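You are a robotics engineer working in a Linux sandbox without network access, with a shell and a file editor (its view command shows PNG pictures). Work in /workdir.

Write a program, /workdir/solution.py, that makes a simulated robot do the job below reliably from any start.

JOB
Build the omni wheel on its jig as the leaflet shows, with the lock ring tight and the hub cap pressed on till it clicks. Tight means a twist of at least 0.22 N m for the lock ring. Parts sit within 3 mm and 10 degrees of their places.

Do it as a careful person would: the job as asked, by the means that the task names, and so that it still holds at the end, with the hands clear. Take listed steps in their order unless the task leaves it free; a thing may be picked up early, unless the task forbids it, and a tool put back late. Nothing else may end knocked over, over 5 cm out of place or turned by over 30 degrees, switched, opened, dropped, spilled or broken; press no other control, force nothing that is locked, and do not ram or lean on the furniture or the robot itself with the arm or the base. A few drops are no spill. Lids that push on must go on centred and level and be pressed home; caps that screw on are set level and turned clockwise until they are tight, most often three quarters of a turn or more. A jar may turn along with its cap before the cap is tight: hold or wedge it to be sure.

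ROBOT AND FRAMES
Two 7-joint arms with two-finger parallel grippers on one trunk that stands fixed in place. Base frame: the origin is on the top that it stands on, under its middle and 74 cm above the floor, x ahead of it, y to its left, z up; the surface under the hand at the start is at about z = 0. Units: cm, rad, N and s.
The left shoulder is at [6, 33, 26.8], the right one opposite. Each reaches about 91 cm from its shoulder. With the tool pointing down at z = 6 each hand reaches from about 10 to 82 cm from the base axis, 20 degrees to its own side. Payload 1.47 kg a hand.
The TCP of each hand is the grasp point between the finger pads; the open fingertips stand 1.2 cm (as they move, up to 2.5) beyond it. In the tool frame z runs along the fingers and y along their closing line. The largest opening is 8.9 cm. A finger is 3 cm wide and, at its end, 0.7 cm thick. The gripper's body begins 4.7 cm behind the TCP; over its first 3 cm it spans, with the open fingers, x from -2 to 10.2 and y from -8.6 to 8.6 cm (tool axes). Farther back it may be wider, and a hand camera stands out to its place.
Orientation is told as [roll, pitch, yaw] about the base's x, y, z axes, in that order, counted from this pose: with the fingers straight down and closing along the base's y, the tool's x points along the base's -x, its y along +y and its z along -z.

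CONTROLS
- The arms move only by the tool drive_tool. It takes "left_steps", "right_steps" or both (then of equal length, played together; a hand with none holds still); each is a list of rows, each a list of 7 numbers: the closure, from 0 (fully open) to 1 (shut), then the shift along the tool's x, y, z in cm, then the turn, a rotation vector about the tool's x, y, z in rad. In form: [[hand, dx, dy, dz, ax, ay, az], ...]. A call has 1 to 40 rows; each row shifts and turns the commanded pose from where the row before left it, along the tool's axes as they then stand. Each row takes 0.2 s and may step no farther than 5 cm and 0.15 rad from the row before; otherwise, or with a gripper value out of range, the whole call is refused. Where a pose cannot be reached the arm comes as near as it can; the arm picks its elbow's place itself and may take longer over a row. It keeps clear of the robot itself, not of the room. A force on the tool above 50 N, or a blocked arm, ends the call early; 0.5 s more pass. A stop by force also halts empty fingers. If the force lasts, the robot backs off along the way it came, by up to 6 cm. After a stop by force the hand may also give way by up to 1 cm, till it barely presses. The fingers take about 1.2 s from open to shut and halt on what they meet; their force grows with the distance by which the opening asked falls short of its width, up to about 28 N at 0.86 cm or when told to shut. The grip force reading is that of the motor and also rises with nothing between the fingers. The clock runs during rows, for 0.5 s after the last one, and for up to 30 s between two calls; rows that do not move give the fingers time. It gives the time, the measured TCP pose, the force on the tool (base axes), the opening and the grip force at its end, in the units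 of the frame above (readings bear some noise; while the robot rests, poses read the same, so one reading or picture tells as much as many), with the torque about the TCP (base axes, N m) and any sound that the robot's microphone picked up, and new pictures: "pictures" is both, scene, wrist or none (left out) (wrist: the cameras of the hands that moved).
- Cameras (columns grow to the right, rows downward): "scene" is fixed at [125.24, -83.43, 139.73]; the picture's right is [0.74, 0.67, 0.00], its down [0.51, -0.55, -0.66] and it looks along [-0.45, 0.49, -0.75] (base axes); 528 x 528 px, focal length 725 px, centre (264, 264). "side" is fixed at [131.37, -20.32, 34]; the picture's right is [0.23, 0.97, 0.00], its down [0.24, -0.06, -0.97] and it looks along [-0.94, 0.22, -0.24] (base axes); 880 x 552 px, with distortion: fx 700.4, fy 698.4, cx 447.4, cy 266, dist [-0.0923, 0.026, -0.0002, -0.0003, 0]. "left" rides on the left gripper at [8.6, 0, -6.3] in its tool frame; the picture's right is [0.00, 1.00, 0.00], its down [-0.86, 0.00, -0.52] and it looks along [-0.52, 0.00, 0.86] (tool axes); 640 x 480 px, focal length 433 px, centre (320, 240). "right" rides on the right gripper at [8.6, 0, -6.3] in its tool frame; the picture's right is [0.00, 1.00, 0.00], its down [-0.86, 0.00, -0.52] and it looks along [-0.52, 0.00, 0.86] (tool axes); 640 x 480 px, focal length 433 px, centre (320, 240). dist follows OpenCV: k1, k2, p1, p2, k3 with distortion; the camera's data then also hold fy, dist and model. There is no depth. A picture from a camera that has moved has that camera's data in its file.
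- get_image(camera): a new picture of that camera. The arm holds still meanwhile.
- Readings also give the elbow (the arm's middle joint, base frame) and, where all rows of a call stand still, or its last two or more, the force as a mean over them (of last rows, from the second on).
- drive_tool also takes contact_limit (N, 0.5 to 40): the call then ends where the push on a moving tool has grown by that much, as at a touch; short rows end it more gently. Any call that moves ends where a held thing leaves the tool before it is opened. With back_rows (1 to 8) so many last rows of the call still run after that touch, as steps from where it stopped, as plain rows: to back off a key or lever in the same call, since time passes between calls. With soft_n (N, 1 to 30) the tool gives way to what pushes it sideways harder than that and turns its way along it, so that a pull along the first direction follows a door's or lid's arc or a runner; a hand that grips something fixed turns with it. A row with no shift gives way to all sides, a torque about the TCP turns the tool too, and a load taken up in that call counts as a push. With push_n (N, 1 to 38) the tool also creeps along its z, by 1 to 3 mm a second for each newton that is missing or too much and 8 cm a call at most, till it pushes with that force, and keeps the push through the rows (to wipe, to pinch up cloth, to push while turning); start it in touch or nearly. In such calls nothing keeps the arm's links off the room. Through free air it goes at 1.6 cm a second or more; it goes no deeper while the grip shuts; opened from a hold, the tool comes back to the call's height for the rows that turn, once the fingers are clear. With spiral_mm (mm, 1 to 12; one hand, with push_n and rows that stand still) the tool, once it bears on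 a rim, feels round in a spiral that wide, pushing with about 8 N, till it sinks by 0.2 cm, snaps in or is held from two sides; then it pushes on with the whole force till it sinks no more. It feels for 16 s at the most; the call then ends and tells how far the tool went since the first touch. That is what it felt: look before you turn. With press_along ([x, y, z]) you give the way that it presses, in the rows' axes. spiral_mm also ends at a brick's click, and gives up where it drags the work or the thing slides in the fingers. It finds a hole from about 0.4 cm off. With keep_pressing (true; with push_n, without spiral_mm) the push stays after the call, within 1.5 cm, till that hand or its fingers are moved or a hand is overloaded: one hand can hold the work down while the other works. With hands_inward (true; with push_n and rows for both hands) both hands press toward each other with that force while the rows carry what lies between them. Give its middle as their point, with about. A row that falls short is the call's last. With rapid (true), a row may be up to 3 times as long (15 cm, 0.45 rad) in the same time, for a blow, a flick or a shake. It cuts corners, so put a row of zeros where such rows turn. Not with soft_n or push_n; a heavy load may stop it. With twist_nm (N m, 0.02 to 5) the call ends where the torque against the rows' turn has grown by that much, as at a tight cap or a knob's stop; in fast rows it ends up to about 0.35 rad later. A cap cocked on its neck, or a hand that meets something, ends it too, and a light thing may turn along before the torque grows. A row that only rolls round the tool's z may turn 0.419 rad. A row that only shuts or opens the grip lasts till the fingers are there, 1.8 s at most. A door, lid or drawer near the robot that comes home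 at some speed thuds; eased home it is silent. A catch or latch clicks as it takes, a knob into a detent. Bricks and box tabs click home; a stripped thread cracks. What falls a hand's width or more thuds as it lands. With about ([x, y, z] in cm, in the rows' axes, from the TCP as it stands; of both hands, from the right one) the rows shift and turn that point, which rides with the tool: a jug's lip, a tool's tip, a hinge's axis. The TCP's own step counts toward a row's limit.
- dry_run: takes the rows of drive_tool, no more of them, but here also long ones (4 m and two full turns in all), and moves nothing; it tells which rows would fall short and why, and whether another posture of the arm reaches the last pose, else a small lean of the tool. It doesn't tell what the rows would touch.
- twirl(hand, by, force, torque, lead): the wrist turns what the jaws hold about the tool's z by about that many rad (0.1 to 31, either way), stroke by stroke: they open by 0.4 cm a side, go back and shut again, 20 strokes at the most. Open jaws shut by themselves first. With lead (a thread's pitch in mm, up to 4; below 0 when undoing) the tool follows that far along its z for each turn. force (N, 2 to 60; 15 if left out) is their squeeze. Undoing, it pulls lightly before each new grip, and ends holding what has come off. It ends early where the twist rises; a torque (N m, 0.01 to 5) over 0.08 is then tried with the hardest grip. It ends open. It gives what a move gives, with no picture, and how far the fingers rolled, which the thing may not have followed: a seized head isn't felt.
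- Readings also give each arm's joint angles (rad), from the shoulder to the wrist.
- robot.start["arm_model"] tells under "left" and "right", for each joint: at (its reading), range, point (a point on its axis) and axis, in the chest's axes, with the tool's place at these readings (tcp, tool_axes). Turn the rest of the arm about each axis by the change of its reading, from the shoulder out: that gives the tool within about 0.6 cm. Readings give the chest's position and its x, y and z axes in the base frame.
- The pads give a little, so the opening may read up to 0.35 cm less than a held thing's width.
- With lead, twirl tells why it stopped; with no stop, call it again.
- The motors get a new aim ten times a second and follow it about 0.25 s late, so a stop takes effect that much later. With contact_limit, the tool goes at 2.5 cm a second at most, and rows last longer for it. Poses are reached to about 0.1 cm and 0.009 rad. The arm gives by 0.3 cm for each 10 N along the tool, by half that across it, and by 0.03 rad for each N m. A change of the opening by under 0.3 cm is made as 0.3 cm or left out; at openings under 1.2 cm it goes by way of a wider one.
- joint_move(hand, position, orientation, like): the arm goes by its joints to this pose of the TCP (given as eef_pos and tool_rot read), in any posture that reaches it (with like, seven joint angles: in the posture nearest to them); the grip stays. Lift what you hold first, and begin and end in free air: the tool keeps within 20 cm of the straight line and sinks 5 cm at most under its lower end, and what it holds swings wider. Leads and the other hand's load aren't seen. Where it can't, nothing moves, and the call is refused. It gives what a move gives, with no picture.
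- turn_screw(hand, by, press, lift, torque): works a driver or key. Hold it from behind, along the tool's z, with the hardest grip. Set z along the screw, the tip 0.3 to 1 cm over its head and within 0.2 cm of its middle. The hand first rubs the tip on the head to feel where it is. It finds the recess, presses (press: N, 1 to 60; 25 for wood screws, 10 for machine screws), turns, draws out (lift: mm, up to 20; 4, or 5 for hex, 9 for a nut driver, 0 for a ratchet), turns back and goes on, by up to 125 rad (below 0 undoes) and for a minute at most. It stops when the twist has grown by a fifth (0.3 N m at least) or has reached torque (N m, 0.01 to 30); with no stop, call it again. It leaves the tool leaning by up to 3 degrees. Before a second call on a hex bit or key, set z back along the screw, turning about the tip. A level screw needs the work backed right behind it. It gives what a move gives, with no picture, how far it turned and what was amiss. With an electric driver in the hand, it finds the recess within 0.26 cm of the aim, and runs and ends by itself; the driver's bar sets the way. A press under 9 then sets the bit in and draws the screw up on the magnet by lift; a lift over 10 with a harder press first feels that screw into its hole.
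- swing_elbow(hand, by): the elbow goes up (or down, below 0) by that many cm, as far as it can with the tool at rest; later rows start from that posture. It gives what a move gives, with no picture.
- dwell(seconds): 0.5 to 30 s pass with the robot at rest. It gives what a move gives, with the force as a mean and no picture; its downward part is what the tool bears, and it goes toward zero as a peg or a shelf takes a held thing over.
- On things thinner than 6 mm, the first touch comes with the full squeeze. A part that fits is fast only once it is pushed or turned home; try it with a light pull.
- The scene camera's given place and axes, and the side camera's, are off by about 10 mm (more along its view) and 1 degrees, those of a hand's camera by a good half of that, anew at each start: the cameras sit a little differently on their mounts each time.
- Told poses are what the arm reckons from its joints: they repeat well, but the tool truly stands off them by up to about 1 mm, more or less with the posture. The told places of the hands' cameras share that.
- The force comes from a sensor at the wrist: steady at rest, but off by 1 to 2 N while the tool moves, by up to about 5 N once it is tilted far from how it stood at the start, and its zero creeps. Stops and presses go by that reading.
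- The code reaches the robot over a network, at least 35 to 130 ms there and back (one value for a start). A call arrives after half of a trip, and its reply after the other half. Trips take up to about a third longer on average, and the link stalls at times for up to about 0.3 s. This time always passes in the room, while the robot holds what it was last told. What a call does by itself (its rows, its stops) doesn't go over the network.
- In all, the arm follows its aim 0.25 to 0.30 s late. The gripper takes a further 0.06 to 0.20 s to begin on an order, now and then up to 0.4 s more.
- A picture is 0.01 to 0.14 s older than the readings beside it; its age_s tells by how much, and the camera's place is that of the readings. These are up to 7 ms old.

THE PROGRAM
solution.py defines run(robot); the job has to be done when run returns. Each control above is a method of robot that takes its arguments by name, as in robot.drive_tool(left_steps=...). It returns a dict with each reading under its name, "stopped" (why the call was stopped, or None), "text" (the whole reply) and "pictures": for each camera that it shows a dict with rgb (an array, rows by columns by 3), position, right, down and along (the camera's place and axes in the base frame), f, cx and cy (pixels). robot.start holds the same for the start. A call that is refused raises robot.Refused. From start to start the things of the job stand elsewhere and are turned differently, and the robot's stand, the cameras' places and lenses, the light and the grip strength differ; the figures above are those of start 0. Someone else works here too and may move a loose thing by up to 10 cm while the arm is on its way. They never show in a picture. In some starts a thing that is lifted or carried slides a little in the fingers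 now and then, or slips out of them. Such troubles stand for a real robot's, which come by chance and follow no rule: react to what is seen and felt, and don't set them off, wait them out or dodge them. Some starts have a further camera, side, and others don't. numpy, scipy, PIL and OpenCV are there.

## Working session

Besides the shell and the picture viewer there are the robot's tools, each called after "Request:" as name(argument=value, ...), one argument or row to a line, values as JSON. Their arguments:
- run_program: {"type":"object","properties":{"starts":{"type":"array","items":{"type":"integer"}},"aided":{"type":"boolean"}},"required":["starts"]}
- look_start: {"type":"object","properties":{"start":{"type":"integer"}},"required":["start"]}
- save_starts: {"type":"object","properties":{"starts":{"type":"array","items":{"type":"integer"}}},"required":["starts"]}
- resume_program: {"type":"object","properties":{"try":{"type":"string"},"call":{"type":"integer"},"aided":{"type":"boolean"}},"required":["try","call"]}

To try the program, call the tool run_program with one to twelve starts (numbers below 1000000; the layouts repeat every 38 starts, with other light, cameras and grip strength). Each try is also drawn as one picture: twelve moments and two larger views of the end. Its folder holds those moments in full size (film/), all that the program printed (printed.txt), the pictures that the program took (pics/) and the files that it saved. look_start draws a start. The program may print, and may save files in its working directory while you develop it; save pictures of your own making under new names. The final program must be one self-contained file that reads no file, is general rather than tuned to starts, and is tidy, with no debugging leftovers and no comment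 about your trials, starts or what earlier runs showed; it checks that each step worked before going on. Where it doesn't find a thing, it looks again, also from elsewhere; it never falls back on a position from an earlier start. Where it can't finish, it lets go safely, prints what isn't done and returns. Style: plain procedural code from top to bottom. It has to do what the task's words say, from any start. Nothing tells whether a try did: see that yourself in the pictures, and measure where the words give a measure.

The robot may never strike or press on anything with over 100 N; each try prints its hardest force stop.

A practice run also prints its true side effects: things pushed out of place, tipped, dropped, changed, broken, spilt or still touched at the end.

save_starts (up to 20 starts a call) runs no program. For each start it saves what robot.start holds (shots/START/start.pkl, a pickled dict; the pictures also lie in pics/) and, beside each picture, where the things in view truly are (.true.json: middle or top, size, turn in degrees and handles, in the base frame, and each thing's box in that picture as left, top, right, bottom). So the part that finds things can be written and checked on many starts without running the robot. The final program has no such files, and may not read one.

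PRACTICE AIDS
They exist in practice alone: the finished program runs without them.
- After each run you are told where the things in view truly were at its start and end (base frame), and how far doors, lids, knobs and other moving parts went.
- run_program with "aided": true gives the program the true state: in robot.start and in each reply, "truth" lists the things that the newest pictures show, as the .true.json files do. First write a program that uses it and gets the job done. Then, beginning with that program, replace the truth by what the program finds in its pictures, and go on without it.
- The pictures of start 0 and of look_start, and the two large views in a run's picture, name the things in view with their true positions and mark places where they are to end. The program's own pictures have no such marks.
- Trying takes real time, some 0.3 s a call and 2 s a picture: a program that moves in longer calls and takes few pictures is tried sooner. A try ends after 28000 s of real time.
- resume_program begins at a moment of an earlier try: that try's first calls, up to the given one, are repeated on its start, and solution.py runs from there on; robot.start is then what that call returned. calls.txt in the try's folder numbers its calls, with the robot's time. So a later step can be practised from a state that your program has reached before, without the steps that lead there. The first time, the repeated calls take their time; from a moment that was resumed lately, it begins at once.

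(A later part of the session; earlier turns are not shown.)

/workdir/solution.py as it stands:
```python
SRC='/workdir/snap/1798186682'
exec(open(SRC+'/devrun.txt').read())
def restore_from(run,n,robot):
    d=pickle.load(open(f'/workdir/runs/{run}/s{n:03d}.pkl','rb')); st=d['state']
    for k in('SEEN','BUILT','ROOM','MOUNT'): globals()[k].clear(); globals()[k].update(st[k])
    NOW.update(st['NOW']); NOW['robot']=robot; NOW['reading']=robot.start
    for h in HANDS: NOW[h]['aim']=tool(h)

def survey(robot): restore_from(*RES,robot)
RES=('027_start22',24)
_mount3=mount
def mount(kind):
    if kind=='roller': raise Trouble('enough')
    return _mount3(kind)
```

```bash
cd /workdir; ls; cat build.py; wc -l src/*.py; ls runs | tail -30
```

```text
build.py
c0.npy
c1.npy
cal0.py
dev.py
devrun.py
dimfit.py
ed.py
fake.py
fallback_024.py
final.py
jigs.pkl
kin.py
lint.py
ov.py
pics
res.sh
runs
sheet.py
shots
snap
solution.py
src
start0
t1.py
t10.py
t11.py
t12.py
t13.py
t14.py
t15.py
t16.py
t17.py
t18.py
t19.py
t2.py
t3.py
t4.py
t5.py
t6.py
t7.py
t8.py
t9.py
x_drop.py
x_exp.py
x_res.py
x_slip.py
xlib.py
import glob,sys,re
s='\n\n\n'.join(open(f).read().strip('\n') for f in sorted(glob.glob('/workdir/src/*.py')))+'\n'
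open('/workdir/final.py','w').write(s)
if 'final' in sys.argv: open('/workdir/solution.py','w').write(s)
else:
    import shutil,time
    d='/workdir/snap/%d'%time.time(); shutil.copytree('/workdir/src',d); shutil.copy('/workdir/devrun.py',d+'/devrun.txt')
    extra=open(sys.argv[1]).read() if len(sys.argv)>1 else ''
    open('/workdir/solution.py','w').write(f"SRC={d!r}\nexec(open(SRC+'/devrun.txt').read())\n"+extra)
print(len(s.splitlines()),'lines')
   87 src/a_head.py
   92 src/b_shapes.py
  376 src/c_vision.py
  228 src/d_arms.py
  184 src/e_moves.py
  251 src/f_find.py
  554 src/g_job.py
 1772 total
026_start0
026_start11
026_start13
026_start15
026_start16
026_start21
026_start22
026_start24
026_start27
026_start3
026_start37
026_start7
027_start0
027_start10
027_start15
027_start17
027_start21
027_start22
027_start26
027_start27
027_start30
027_start37
027_start7
027_start8
028_start10
029_start10
030_start10
031_start10
032_start10
033_start22
```

```bash
cd /workdir; python3 build.py; cat src/a_head.py src/b_shapes.py src/c_vision.py
```

```text
1776 lines
"""Builds the omni wheel on its jig: hub, grooved plate, six rollers, cover plate, lock ring, hub cap.

Lengths are in cm and angles in rad. A pose is a 4 x 4 matrix in the base frame.
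"""
import contextlib

import cv2
import numpy as np
from scipy.sparse.csgraph import dijkstra
from scipy.spatial.distance import cdist
from scipy.spatial.transform import Rotation

HANDS = ("left", "right")
SIXTH = np.pi / 3
DICE = np.random.default_rng(0)


class Trouble(Exception):
    """A step did not work out."""


class Blocked(Trouble):
    """An arm could not go where it was meant to."""


# ---------------------------------------------------------------- poses

def spin(axis, angle):
    """Rotation matrices about x, y or z (axis 0, 1, 2) for one angle or an array of them."""
    angle = np.asarray(angle, float)
    i, j = (axis + 1) % 3, (axis + 2) % 3
    m = np.zeros(angle.shape + (3, 3))
    m[..., axis, axis] = 1
    m[..., i, i] = m[..., j, j] = np.cos(angle)
    m[..., j, i] = np.sin(angle)
    m[..., i, j] = -np.sin(angle)
    return m


def frame(position=(0, 0, 0), rotation=np.eye(3)):
    pose = np.eye(4)
    pose[:3, :3], pose[:3, 3] = rotation, position
    return pose


def shift(x=0.0, y=0.0, z=0.0, yaw=0.0):
    return frame((x, y, z), spin(2, yaw))


def nudge(six):
    return frame(six[:3], Rotation.from_rotvec(six[3:6]).as_matrix())


def between(a, b):
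    """Shift and rotation vector that lead from pose a to pose b, in the axes of a."""
    step = np.linalg.inv(a) @ b
    return np.r_[step[:3, 3], Rotation.from_matrix(step[:3, :3]).as_rotvec()]


def apply(pose, points):
    return np.asarray(points, float) @ pose[:3, :3].T + pose[:3, 3]


def heading(pose):
    return np.arctan2(pose[1, 0], pose[0, 0])


def wrap(angle, period=2 * np.pi):
    return (angle + period / 2) % period - period / 2


def apart(a, b):
    return np.linalg.norm(a[:2, 3] - b[:2, 3])


def lift(pose, height):
    """A shift along the axis of a thing that stands about upright, else straight up."""
    return shift(*height * (pose if pose[2, 2] > 0.95 else np.eye(4))[:3, 2])


def leaning(angle):
    return frame(rotation=spin(1, angle))


DOWN = frame(rotation=np.diag([-1.0, 1.0, -1.0]))


# ---------------------------------------------------------------- shapes, each a list of convex pieces from the top down

def turned(profile, sides=48, x=0.0, y=0.0):
    """Corner points of a round or hexagonal body; the profile lists (distance to the flats, height)."""
    a = (np.arange(sides) + 0.5) * 2 * np.pi / sides
    k = 1 / np.cos(np.pi / sides)
    return np.vstack([np.c_[x + k * r * np.cos(a), y + k * r * np.sin(a), np.full(sides, z)] for r, z in profile])


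def slab(corners, low, high):
    return np.array([(x, y, z) for z in (low, high) for x, y in corners], float)


def oblong(half_x, half_y, low, high):
    return slab([(-half_x, -half_y), (half_x, -half_y), (half_x, half_y), (-half_x, half_y)], low, high)


def spoked(height):
    """A plate with a hexagonal hole and six spokes; a roller's bay lies along x."""
    rim = [(6.34 * np.sin(a), 6.34 * np.cos(a)) for a in np.linspace(-0.232, 0.232, 5)]
    sector = [slab(rim + [(0.42, 4.38), (-0.42, 4.38)], 0, height),
              slab([(-0.42, 2.3), (0.42, 2.3), (0.42, 4.5), (-0.42, 4.5)], 0, height),
              slab([(1.46, -0.843), (2.4, -1.386), (2.4, 1.386), (1.46, 0.843)], 0, height)]
    return [piece @ spin(2, k * SIXTH) for k in range(6) for piece in sector]


JIG_SEAT, JIG_POST = 2.5, 3.8
JIG_HALF = (8.49, 4.47)
SCREWS = [(x, y) for x in (-7.44, 7.44) for y in (-3.42, 3.42)]
FLANGE, PLATE_THICK, COVER_THICK, COVER_HIGH, HUB_HIGH = 1.2, 0.9, 0.4, 1.4, 5.6
RING_HIGH, CAP_HIGH = 1.12, 1.5
ROLLER_R, ROLLER_ORBIT, BOARD_TOP = 1.35, 5.2, 1.0
BARREL = [(1.355 - 0.109 * z * z, z) for z in np.linspace(-1.58, 1.58, 9)]

SHAPES = {
    "jig": [turned([(0.425, 1.03)], 24, x, y) for x, y in SCREWS] + [turned([(2.04, 2.36)]), oblong(*JIG_HALF, 0, 0.82)],
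    "hub": [turned([(0.575, HUB_HIGH)]), turned([(0.7, 4.89), (0.7, 5.35), (0.575, HUB_HIGH)]),
            turned([(1.095, 3.44), (1.095, 4.66), (0.96, 4.89)]),
            turned([(1.41, 3.09), (1.15, 3.44)], 6), turned([(1.41, FLANGE), (1.41, 3.09)], 6),
            turned([(2.19, FLANGE)]), turned([(2.19, 0), (2.19, FLANGE)]), turned([(2.19, 0)])],
    "grooved plate": spoked(PLATE_THICK),
    "cover plate": spoked(COVER_THICK) + [turned([(2.17, 0), (2.17, COVER_HIGH)])],
    "roller": [turned(BARREL, 32) @ spin(1, np.pi / 2)],
    "lock ring": [turned([(2.26, 0), (2.26, RING_HIGH)])],
    "hub cap": [turned([(1.36, 0), (1.36, 1.12), (1.3, 1.24), (0.75, 1.4), (0.3, CAP_HIGH)])],
    "board": [oblong(8.0, 7.8, 0, BOARD_TOP)],
}
COLOUR = {"jig": "black", "hub": "metal", "grooved plate": "black", "cover plate": "red", "roller": "green",
          "lock ring": "blue", "hub cap": "yellow", "board": "wood"}
PERIOD = {"jig": np.pi, "hub": SIXTH, "grooved plate": SIXTH, "cover plate": SIXTH, "roller": np.pi,
          "lock ring": 0.0, "hub cap": 0.0, "board": np.pi / 2}
SURE = {"jig": 0.55, "hub": 0.4, "grooved plate": 0.45, "cover plate": 0.5, "roller": 0.55, "lock ring": 0.55,
        "hub cap": 0.55}  # the share of a part's outline that has to show for it to count as seen

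LEAFLET_FACE = frame((0, -9.5, 0.2), spin(0, 1.082))
LEAFLET = np.array([(x, y, z) for x in (-21, 21) for y, z in ((-9.65, 0), (4.6, 26.7), (9.65, 0))])
LEAFLET_PRINT = {"black": [(-17.7, 23.2), (-13, 22.2), (5, 23.6), (-8, 3.1), (-14, 4.7), (13.7, 6.6), (6, 3.1)],
                 "red": [(-15, 14.7), (-10, 6.4), (9.9, 7.3), (9.9, 2.3)],
                 "green": [(15.2, 22.3), (15.4, 24.5), (-10.4, 4.9), (-13, 6.1), (7.1, 4.8), (12.6, 4.8)],
                 "blue": [(-6.1, 14.3), (-4, 14.3), (-1, 17.6)],
                 "yellow": [(5, 14.3), (9, 17.6), (9.9, 4.8), (-10.2, 8.3)],
                 "blank": [(15, 14), (18, 11), (13, 11), (13, 17), (0, 4), (-3, 7.5), (2.5, 6), (-18, 8), (-17, 2), (17.5, 5),
                           (10, 28.5), (17, 28.5), (-8.7, 15.5), (1, 14.5), (-9, 24), (-18, 19.5), (9.5, 23.5)]}


def corners_of(kind):
    return np.vstack(SHAPES[kind])


def middle_of(kind):
    return (corners_of(kind).min(0) + corners_of(kind).max(0)) / 2


def lowest(kind, pose):
    return apply(pose, corners_of(kind))[:, 2].min()


def turned_over(kind, pose):
    return pose @ shift(*middle_of(kind)) @ leaning(np.pi) @ shift(*-middle_of(kind))


def tip_reach(width):
    """How far the fingertips stand beyond the TCP at this opening."""
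    return 1.2 + np.sqrt(5.5 ** 2 - (width / 2 - 0.89) ** 2) - 4.2


def finger_shapes(width):
    tip = tip_reach(width)
    side = [(-0.03, 0.03), (0.75, 0.03), (1.2, -2.0), (3.2, -6.0), (-0.03, -6.0)]
    return [np.array([(x, s * (width / 2 + y), tip + z) for x in (-1.53, 1.53) for y, z in side]) for s in (-1, 1)]


# ---------------------------------------------------------------- pictures

MOUNT = {name: np.zeros(6) for name in ("scene", "side", *HANDS)}  # how each camera sits off its told place
EDGE = {"red": 0.04, "green": 0.04, "blue": 0.04, "yellow": 0.04, "black": 0.04, "metal": 0.02}  # faintest edge that counts


def camera(shot):
    return shot["camera"] @ nudge(MOUNT[shot["name"]])


def project(shot, points, pose=None):
    """Pixels of points given in the base frame; what is out of the lens's reach lands far outside the picture."""
    pose = camera(shot) if pose is None else pose
    local = (points - pose[:3, 3]) @ pose[:3, :3]
    xy = local[..., :2] / np.maximum(local[..., 2:], 0.5)
    r2 = np.minimum((xy ** 2).sum(-1, keepdims=True), 1.5)
    return xy * (1 + shot["dist"][0] * r2 + shot["dist"][1] * r2 ** 2) * shot["focal"] + shot["centre"]


def distance(shot, points):
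    return np.minimum(np.linalg.norm(points - shot["camera"][:3, 3], axis=-1), 254)


def sample(image, uv):
    uv = np.clip(uv, -999, 9999).astype(np.float32)
    return cv2.remap(image, uv[..., 0], uv[..., 1], cv2.INTER_LINEAR, borderValue=0)


def paint(mask, uv, value=1.0):
    corners = np.round(np.clip(uv, -4000, 4000) * 8).astype(np.int32)
    cv2.fillConvexPoly(mask, cv2.convexHull(corners), value, shift=3)


def tint(shot, colour):
    """How much each pixel looks like this colour, judged against the light grey table."""
    if colour not in shot:
        rgb = shot["rgb"].astype(np.float32)
        some = rgb[::4, ::4].reshape(-1, 3) + 1
        pale = some[some.min(1) / some.max(1) >= np.percentile(some.min(1) / some.max(1), 40)]
        pale = pale[pale.sum(1) >= 0.6 * np.percentile(pale.sum(1), 90)]
        shot["smooth"] = cv2.GaussianBlur(rgb, (0, 0), 0.7) / np.median(pale, 0)
        r, g, b = np.moveaxis(shot["smooth"], 2, 0)
        grey = 0.3 * r + 0.5 * g + 0.2 * b
        shot["red"] = (r - np.maximum(g, b)) / (r + 0.15)
        shot["green"] = (g - np.maximum(r, b)) / (g + 0.15)
        shot["blue"] = (b - np.maximum(r, 0.8 * g)) / (b + 0.15)
        shot["yellow"] = (np.minimum(r, 1.2 * g) - b) / (np.minimum(r, 1.2 * g) + 0.15)
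        shot["black"] = -np.log(grey + 0.25)
        shot["metal"] = grey
    return shot[colour]


def outline(shot, kind, pose, screens=()):
    """Points on the part's visible edges (in its own frame) and the outward normals there (in the picture).

    Screens are convex things that hide what lies lower than their top.
    """
    eye = camera(shot)
    layered = kind in ("jig", "hub")
    tops, body = np.full(shot["depth"].shape, -9, np.float32), np.zeros_like(shot["depth"])
    for screen in sorted(screens, key=lambda screen: screen[:, 2].max()):
        paint(tops, project(shot, screen, eye), float(screen[:, 2].max()))
    nearest_first = SHAPES[kind][::1 if (eye[:3, 3] - pose[:3, 3]) @ pose[:3, 2] > 0 else -1]
    flat = [project(shot, apply(pose, piece), eye) for piece in nearest_first]
    if not layered:
        for uv in flat:
            paint(body, uv)
    points, normals = [], []
    for piece, uv in zip(nearest_first, flat):
        a = cv2.convexHull(uv.astype(np.float32), returnPoints=False).ravel()
        b = np.roll(a, -1)
        length = np.linalg.norm(uv[b] - uv[a], axis=1) + 1e-9
        ends = np.cumsum(length)
        at = np.arange(1.0, ends[-1], max(3.0, ends[-1] / 200))
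        i = np.searchsorted(ends, at)
        t = 1 - ((ends[i] - at) / length[i])[:, None]
        here = uv[a[i]] + t * (uv[b[i]] - uv[a[i]])
        out = ((uv[b] - uv[a]) / length[:, None])[i] @ [[0, -1], [1, 0]]
        out *= np.sign(((here - uv[a].mean(0)) * out).sum(1))[:, None]
        if len(at):
            across = here[:, None] + out[:, None] * np.array([-3, 0, 2, 3.5])[:, None]
            spots = piece[a[i]] + t * (piece[b[i]] - piece[a[i]])
            seen = sample(tops, across).max(1) < apply(pose, spots)[:, 2] + 0.1
            seen &= sample(shot["depth"], across).min(1) > distance(shot, apply(pose, spots))
            seen &= sample(body, across)[:, 0 if layered else 2:].max(1) == 0
            points.append(spots[seen])
            normals.append(out[seen])
        if layered:
            paint(body, uv)
    return np.vstack(points + [np.zeros((0, 3))]), np.vstack(normals + [np.zeros((0, 2))])


def edges(shot, kind, pose, span, screens=()):
    """For each outline point: where the picture's edge lies within span pixels of it, and whether there is one."""
    points, normals = outline(shot, kind, pose, screens)
    if len(points) == 0:
        return points, normals, np.zeros((0, 2)), np.zeros(0, bool)
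    here = project(shot, apply(pose, points))
    steps = np.arange(-span - 1, span + 1.1, 0.5)
    line = here[:, None] + normals[:, None] * steps[:, None]
    along = (normals @ [[0, 1], [-1, 0]])[:, None]
    image = tint(shot, COLOUR[kind])
    profile = sum(sample(image, line + k * along) for k in (-1, 0, 1)) / 3
    slope = profile[:, :-2] - profile[:, 2:]
    if kind in ("jig", "hub"):
        slope = np.abs(slope)
    slope[sample(shot["depth"], line[:, 1:-1]) < distance(shot, apply(pose, points))[:, None]] = 0
    peak = (slope[:, 1:-1] >= slope[:, :-2]) & (slope[:, 1:-1] >= slope[:, 2:])
    k = np.argmax(peak * slope[:, 1:-1] * np.exp(-(steps[2:-2] / span) ** 2), 1) + 1
    found = peak.any(1) & (slope[np.arange(len(k)), k] > EDGE[COLOUR[kind]])
    if COLOUR[kind] not in ("black", "metal"):
        found &= np.maximum.accumulate(profile, 1)[np.arange(len(k)), k] > 0.03
        profile = sum(sample(shot["smooth"], line + k * along) for k in (-1, 0, 1))
        slope = np.linalg.norm(profile[:, :-2] - profile[:, 2:], axis=2)
        k = np.argmax(slope[:, 1:-1] * np.exp(-((np.arange(1, slope.shape[1] - 1) - k[:, None]) / 5) ** 2), 1) + 1
    low, top, high = (slope[np.arange(len(k)), k + d] for d in (-1, 0, 1))
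    fine = np.clip((high - low) / np.maximum(2 * (2 * top - low - high), 1e-6), -0.5, 0.5)
    return points, normals, here + normals * (steps[k + 1] + 0.5 * fine)[:, None], found


def freedom(kind, shift_by=0.0, lift_by=0.0, tilt_by=0.0, turn_by=0.0):
    """Slack for a fit, without the turns that the part's shape doesn't show."""
    return [shift_by, shift_by, lift_by, tilt_by * (kind != "roller"), tilt_by, turn_by * (PERIOD[kind] > 0)]


def fit(shots, kind, pose, slack, screens=(), spans=(8, 5, 3, 2.5), mount=False, about=None):
    """Lays the part's outline on the pictures' edges. Gives the pose and the share of the outline that agrees.

    slack is how far the pose may be off in each of six freedoms, told in its own frame or in the frame about.
    With mount, the camera's seat is fitted too.
    """
    name = shots[0]["name"]
    about = pose if about is None else about
    within = np.linalg.inv(about) @ pose
    scale = np.r_[slack, np.array([0.6, 0.6, 0.6, 0.02, 0.02, 0.02]) * mount]
    free = np.flatnonzero(scale)
    value, seat = np.zeros(12), MOUNT[name].copy()
    for span in spans:
        seen = [edges(shot, kind, about @ nudge(value) @ within, span, screens) for shot in shots]
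        found = np.concatenate([s[3] for s in seen])
        if found.sum() < 12:
            return pose, 0.0

        def misses(v):
            at, off = about @ nudge(v) @ within, nudge(seat + v[6:])
            return np.concatenate([((project(shot, apply(at, p), shot["camera"] @ off) - target) * n).sum(1)
                                   for shot, (p, n, target, _) in zip(shots, seen)])

        miss = misses(value)
        jacobian = np.stack([(misses(value + 1e-4 * np.eye(12)[i]) - miss) / 1e-4 for i in free], 1) * scale[free]
        step = np.zeros(len(free))
        for _ in range(6):
            weight = found / (1 + ((miss + jacobian @ step) / (0.25 * span)) ** 2)
            step = -np.linalg.solve(jacobian.T * weight @ jacobian + np.eye(len(free)),
                                    jacobian.T * weight @ miss + value[free] / scale[free])
        value[free] += step * scale[free]
        MOUNT[name] = seat + value[6:]
    return about @ nudge(value) @ within, float(np.mean(found & (np.abs(misses(value)) < 1.2)))


def fit_round(shots, kind, pose, slack, screens, spans):
    """Like fit, but the hub, which is nearly round, is tried at several turns."""
    turns = np.arange(-3, 3) * SIXTH / 6 if kind == "hub" else [0.0]
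    return max((fit(shots, kind, pose @ shift(yaw=turn), slack, screens, spans) for turn in turns), key=lambda found: found[1])


def snap(shot, kind, pose, reach, turn, screens=()):
    """The pose within this reach and turn at which the part's outline covers the most edges."""
    image = cv2.GaussianBlur(tint(shot, COLOUR[kind]), (0, 0), 1.2)
    slopes = [cv2.Sobel(image, cv2.CV_32F, *d, scale=1 / 8) for d in ((1, 0), (0, 1))]
    steps = np.arange(-reach, reach + 1e-6, 0.1)
    moves = np.stack(np.meshgrid(steps, steps, [0.0]), -1).reshape(-1, 3)
    best = (-1.0, pose)
    for angle in np.arange(-turn, turn + 1e-6, 0.04):
        at = pose @ shift(yaw=angle)
        points, normals = (x[::2] for x in outline(shot, kind, at, screens))
        if len(points) < 10:
            continue
        uv = project(shot, apply(at, points) + moves[:, None])
        slope = -(sample(slopes[0], uv) * normals[:, 0] + sample(slopes[1], uv) * normals[:, 1])
        slope = np.abs(slope) if kind in ("jig", "hub") else slope
        score = np.clip(slope / EDGE[COLOUR[kind]], 0, 1.5).mean(1)
        if score.max() > best[0]:
            best = (score.max(), shift(*moves[score.argmax()]) @ at)
    return best[1]


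def glitter(grey, size):
    """Bare metal has the table's grey, and shows only by how the light changes over it."""
    grey = cv2.GaussianBlur(grey, (0, 0), 0.14 * size)
    return np.clip(cv2.morphologyEx(grey, cv2.MORPH_GRADIENT, np.ones((size, size))) / (grey + 0.3) / 0.12 - 0.7, 0, 1)


def near(marks, least, size):
    """The surroundings of those marks that are at least so many pixels wide."""
    return cv2.dilate(cv2.erode(marks.astype(np.float32), np.ones((least, least))), np.ones((size, size)))


def stain(shot, colour):
    """Which pixels are of this colour, from 0 to 1; "ink" is any colour or black."""
    key, hues = colour + " stain", ("red", "green", "blue", "yellow")
    if key not in shot:
        if colour == "ink":
            value = np.max([stain(shot, c) for c in (*hues, "black")], 0)
        elif colour == "black":
            value = np.minimum((0.5 - tint(shot, "metal")) / 0.12, (0.3 - np.max([tint(shot, c) for c in hues], 0)) / 0.1)
        elif colour == "wood":
            value = np.maximum(tint(shot, "yellow"), tint(shot, "green")) / 0.1 - 2
        else:
            value = (tint(shot, colour) - (0.45 if colour == "yellow" else 0.15)) / 0.1
        shot[key] = np.clip(value, 0, 1).astype(np.float32)
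    return shot[key]


def visible(shot, points, screens=()):
    """1 for the points that are in the picture and neither behind the robot nor in line with a screen, else 0."""
    depth = shot["depth"].copy()
    eye = camera(shot)
    for screen in screens:
        if ((screen - eye[:3, 3]) @ eye[:3, 2]).max() > 1:
            paint(depth, project(shot, screen, eye), 0)
    return (sample(depth, project(shot, points, eye)) > distance(shot, points)).astype(np.float32)


def spot(shot, kind, middle, reach, screens=()):
    """Where on the table within reach of the middle the picture shows the part, as a list of (score, pose)."""
    corners = corners_of(kind)
    radius = np.linalg.norm(corners[:, :2], axis=1).max()
    cell = 0.2 + 0.03 * radius
    steps = np.arange(-reach - 12, reach + 12, cell)
    level = middle[2, 3] + {"jig": 0.8, "hub": 1.8, "roller": 0.0}.get(kind, 0.7 * corners[:, 2].max())
    ground = np.stack(np.meshgrid(steps + middle[0, 3], steps + middle[1, 3], [level]), -1)[:, :, 0]
    uv = project(shot, ground)
    seen = visible(shot, ground, screens) * (camera(shot)[2, 3] > 0.3 * distance(shot, ground))
    if kind == "hub":
        grey = sample(tint(shot, "metal"), uv)
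        ink = np.max([sample(stain(shot, c), uv) for c in ("red", "green", "blue", "yellow")] + [grey < 0.3], 0)
        marks = glitter(grey, 5) * (1 - near(ink, 3, 9)) * seen
        clutter = np.maximum(glitter(grey, 5) * seen, 0.3 * (1 - seen))
    else:
        marks = clutter = sample(stain(shot, COLOUR[kind]), uv) * seen
    half = int((max(radius, corners[:, 2].max()) + 3) / cell)
    slant = camera(shot)[:2, 2] / max(-camera(shot)[2, 2], 0.6)
    gap = 0.5 + 0.15 * np.ptp(corners[:, 2])
    best, turns = np.zeros(seen.shape), np.zeros(seen.shape)
    for yaw in np.arange(0, PERIOD[kind], 0.1) if radius > 5 else [0.0]:
        inside = np.zeros((2 * half + 1,) * 2, np.uint8)
        for piece in SHAPES[kind]:
            points = apply(shift(z=middle[2, 3] - level, yaw=yaw), piece)
            paint(inside, (points[:, :2] + points[:, 2:] * slant) / cell + half)
        far = cv2.distanceTransform(1 - inside, cv2.DIST_L2, 5) * cell
        outside = (far > gap) & (far < gap + 1.2)
        part, part_seen, rim, rim_seen = [cv2.filter2D(image, -1, (area / area.sum()).astype(np.float32)) for image, area in
                                          ((marks, inside), (seen, inside), (clutter, outside), (seen, outside))]
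        score = (part / np.maximum(part_seen, 0.6) - rim / np.maximum(rim_seen, 0.3)) * np.minimum(1, 2 * rim_seen)
        turns[score > best] = yaw
        best = np.maximum(best, score)
    best[np.hypot(*np.meshgrid(steps, steps)) > reach] = 0
    peaks = (best == cv2.dilate(best, np.ones((15, 15)))) & (best > 0.2)
    found = [(best[j, i], shift(*ground[j, i, :2], middle[2, 3], turns[j, i])) for j, i in np.argwhere(peaks)]
    return sorted(found, key=lambda item: -item[0])[:12]


def silhouette(shot, bodies):
    mask = np.zeros(shot["depth"].shape, np.float32)
    for body in bodies:
        if ((body - camera(shot)[:3, 3]) @ camera(shot)[:3, 2]).max() > 1:
            paint(mask, project(shot, body))
    return mask


def signs(shot, kind, alike, covers):
    """How much each pixel speaks for the part being there (1) or against it (-1).

    What is alike may be taken for the part, and what covers may hide it; neither speaks against it.
    """
    if kind == "hub":
        black = silhouette(shot, [apply(BUILT["jig"][1], SHAPES["jig"][-1])])
        ink = np.max([stain(shot, "ink"), stain(shot, "wood"), black], 0)
        plain = 1 - near(ink, 9, 25)
        marks = np.maximum(glitter(tint(shot, "metal"), 13) * plain, near(black, 5, 1) * (1 - stain(shot, "black")))
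        against = (1 - marks) * np.maximum(plain, near(np.maximum(stain(shot, "ink"), stain(shot, "wood")), 9, 9))
    else:
        marks = stain(shot, COLOUR[kind])
        against = (1 - marks) * (1 - silhouette(shot, covers))
    return (marks - against) * (1 - silhouette(shot, alike)) * (shot["depth"] == 255)


def hunt(shots, votes, kind, point, lean):
    """The pose near the point, leaning by about so much, at which the part lies best on its signs: (score, pose)."""
    inner = [piece + 0.15 * (piece.mean(0) - piece) / np.linalg.norm(piece.mean(0) - piece, axis=1)[:, None] for piece in SHAPES[kind]]
    inner = DICE.permutation(np.vstack(inner))[:120]

    def merit(points, blur):
        return sum(sample(cv2.GaussianBlur(vote, (0, 0), blur), project(shot, points)) for shot, vote in zip(shots, votes)).mean(1)

    reach = 0.55 * distance(shots[0], np.array(point))
    cloud = DICE.uniform((-reach, -reach, 0), (reach, reach, 10), (32000, 1, 3)) + np.multiply(point, (1, 1, 0))
    cloud = cloud[np.argsort(-merit(cloud, 3))[:400 if "plate" in kind else 80], 0]
    turns = Rotation.from_rotvec(DICE.normal(0, lean, (30000, 3)) * [1, 1, 0]).as_matrix() @ spin(2, DICE.uniform(0, np.pi, 30000))
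    places = DICE.choice(cloud, 30000) - np.einsum("nij,nj->ni", turns, DICE.choice(inner, 30000))
    for scatter in 0.8 ** np.arange(12):
        points = inner[:int(40 / scatter)] @ np.swapaxes(turns, 1, 2) + places[:, None]
        score = merit(points, 1 + 6 * scatter) + np.minimum(points[..., 2].min(1) + scatter, 0)
        best = np.argsort(-score)[:int(30 + 400 * scatter)]
        found = (score[best[0]] / len(shots), frame(places[best[0]], turns[best[0]]))
        some, noise = np.resize(best, 4000), DICE.normal(0, scatter, (4000, 6)) * (np.arange(4000) >= len(best))[:, None]
        places = places[some] + 0.4 * noise[:, :3]
        turns = Rotation.from_rotvec(0.6 * noise[:, 3:] / np.linalg.norm(inner, axis=1).max()).as_matrix() @ turns[some]
    return found


def polish(shots, kind, pose, screens):
    """Fits a rough pose in all freedoms, again and again from new attitudes. Gives the best pose and its share."""
    middle = shift(*0.8 * middle_of(kind))
    best = (pose, 0.0)
    for scatter in np.r_[0.0, np.repeat([2.0, 0.4, 0.12], {"hub": (60, 20, 10), "hub cap": (20, 10, 0)}.get(kind, (0, 0, 10)))]:
        about = (pose if scatter > 1 else best[0]) @ middle @ nudge(DICE.normal(0, 1, 6) * np.repeat([0.2, scatter], 3))
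        found = fit(shots, kind, about @ np.linalg.inv(middle), freedom(kind, 0.7, 0.7, 0.3, 0.3), screens, (12, 8, 5, 3, 2.5),
                    about=about)
        if found[1] > best[1] and lowest(kind, found[0]) > -0.5:
            best = found
    return best


def search(shots, kind, point, alike, covers):
    """The pose of a part that lies anyhow near the point, and the share of its outline that shows; None if nothing does."""
    votes = [signs(shot, kind, alike, covers) for shot in shots]
    leans, least = ((0.3,), 0.03) if "plate" in kind else ((0.2, 1.3), 0.15)
    rough = [hunt(shots, votes, kind, point, lean) for lean in leans]
    found = [polish(shots, kind, pose, covers) for score, pose in rough if score > max(least, 0.5 * rough[-1][0])]
    return max(found, key=lambda item: item[1], default=(None, 0.0))


def bore_shows(shots, cap):
    """Whether the pictures show the cap's dark bore at its open end rather than at its dome."""
    votes = 0.0
    for shot in shots:
        facing = (cap[:3, 3] - camera(shot)[:3, 3]) @ cap[:3, 2] / distance(shot, cap[:3, 3])
        inner, outer = (sample(tint(shot, "metal"), project(shot, apply(cap, turned([(r, 1.35 * (facing < 0))]))[None])).mean()
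                        for r in (0.3, 1.05))
        votes += facing * (0.75 - inner / (outer + 0.01))
    return votes > 0


def spot_leaflet(shot):
    """Where the picture shows the leaflet's print best, as (score, pose)."""
    eye = camera(shot)

    def grid(*axes):
        return np.stack(np.meshgrid(*axes), -1).reshape(-1, 3)

    def best_of(places, blur, count):
        turn, foot = spin(2, places[:, 2]), places * [1, 1, 0]
        middle = foot + turn @ apply(LEAFLET_FACE, (0, 15, 0))
        sight = eye[:3, 3] - middle
        facing = (sight * (turn @ LEAFLET_FACE[:3, 2])).sum(1) > 0.15 * np.linalg.norm(sight, axis=1)
        ahead = -sight @ eye[:3, 2] > 0.5 * np.linalg.norm(sight, axis=1)
        some = np.flatnonzero(facing & ahead)
        sums = np.zeros((2, 2, len(places)))
        for colour, marks in LEAFLET_PRINT.items():
            image = cv2.GaussianBlur(stain(shot, "ink" if colour == "blank" else colour), (0, 0), blur)
            marks = apply(LEAFLET_FACE, np.c_[marks, np.zeros(len(marks))])
            for first in range(0, len(some), 20000):
                i = some[first:first + 20000]
                points = marks @ np.swapaxes(turn[i], 1, 2) + foot[i, None]
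                clear = visible(shot, points)
                sums[int(colour == "blank")][:, i] += [(sample(image, project(shot, points, eye)) * clear).sum(1), clear.sum(1)]
        score = sums[0, 0] / (sums[0, 1] + 4) - (sums[1, 0] + 0.3) / (sums[1, 1] + 2)
        return score.max(), places[np.argsort(-score)[:count]]

    blur = 4.0 if shot["name"] in HANDS else 2.0
    _, rough = best_of(grid(np.arange(-20, 105, 1.5), np.arange(-90, 90, 1.5), np.arange(0, 2 * np.pi, 0.1)), 1.6 * blur, 20)
    steps = grid(np.arange(-1.2, 1.3, 0.3), np.arange(-1.2, 1.3, 0.3), np.arange(-0.08, 0.09, 0.02))
    score, [(x, y, yaw)] = best_of((rough[:, None] + steps).reshape(-1, 3), blur, 1)
    return score, shift(x, y, 0, yaw)
```

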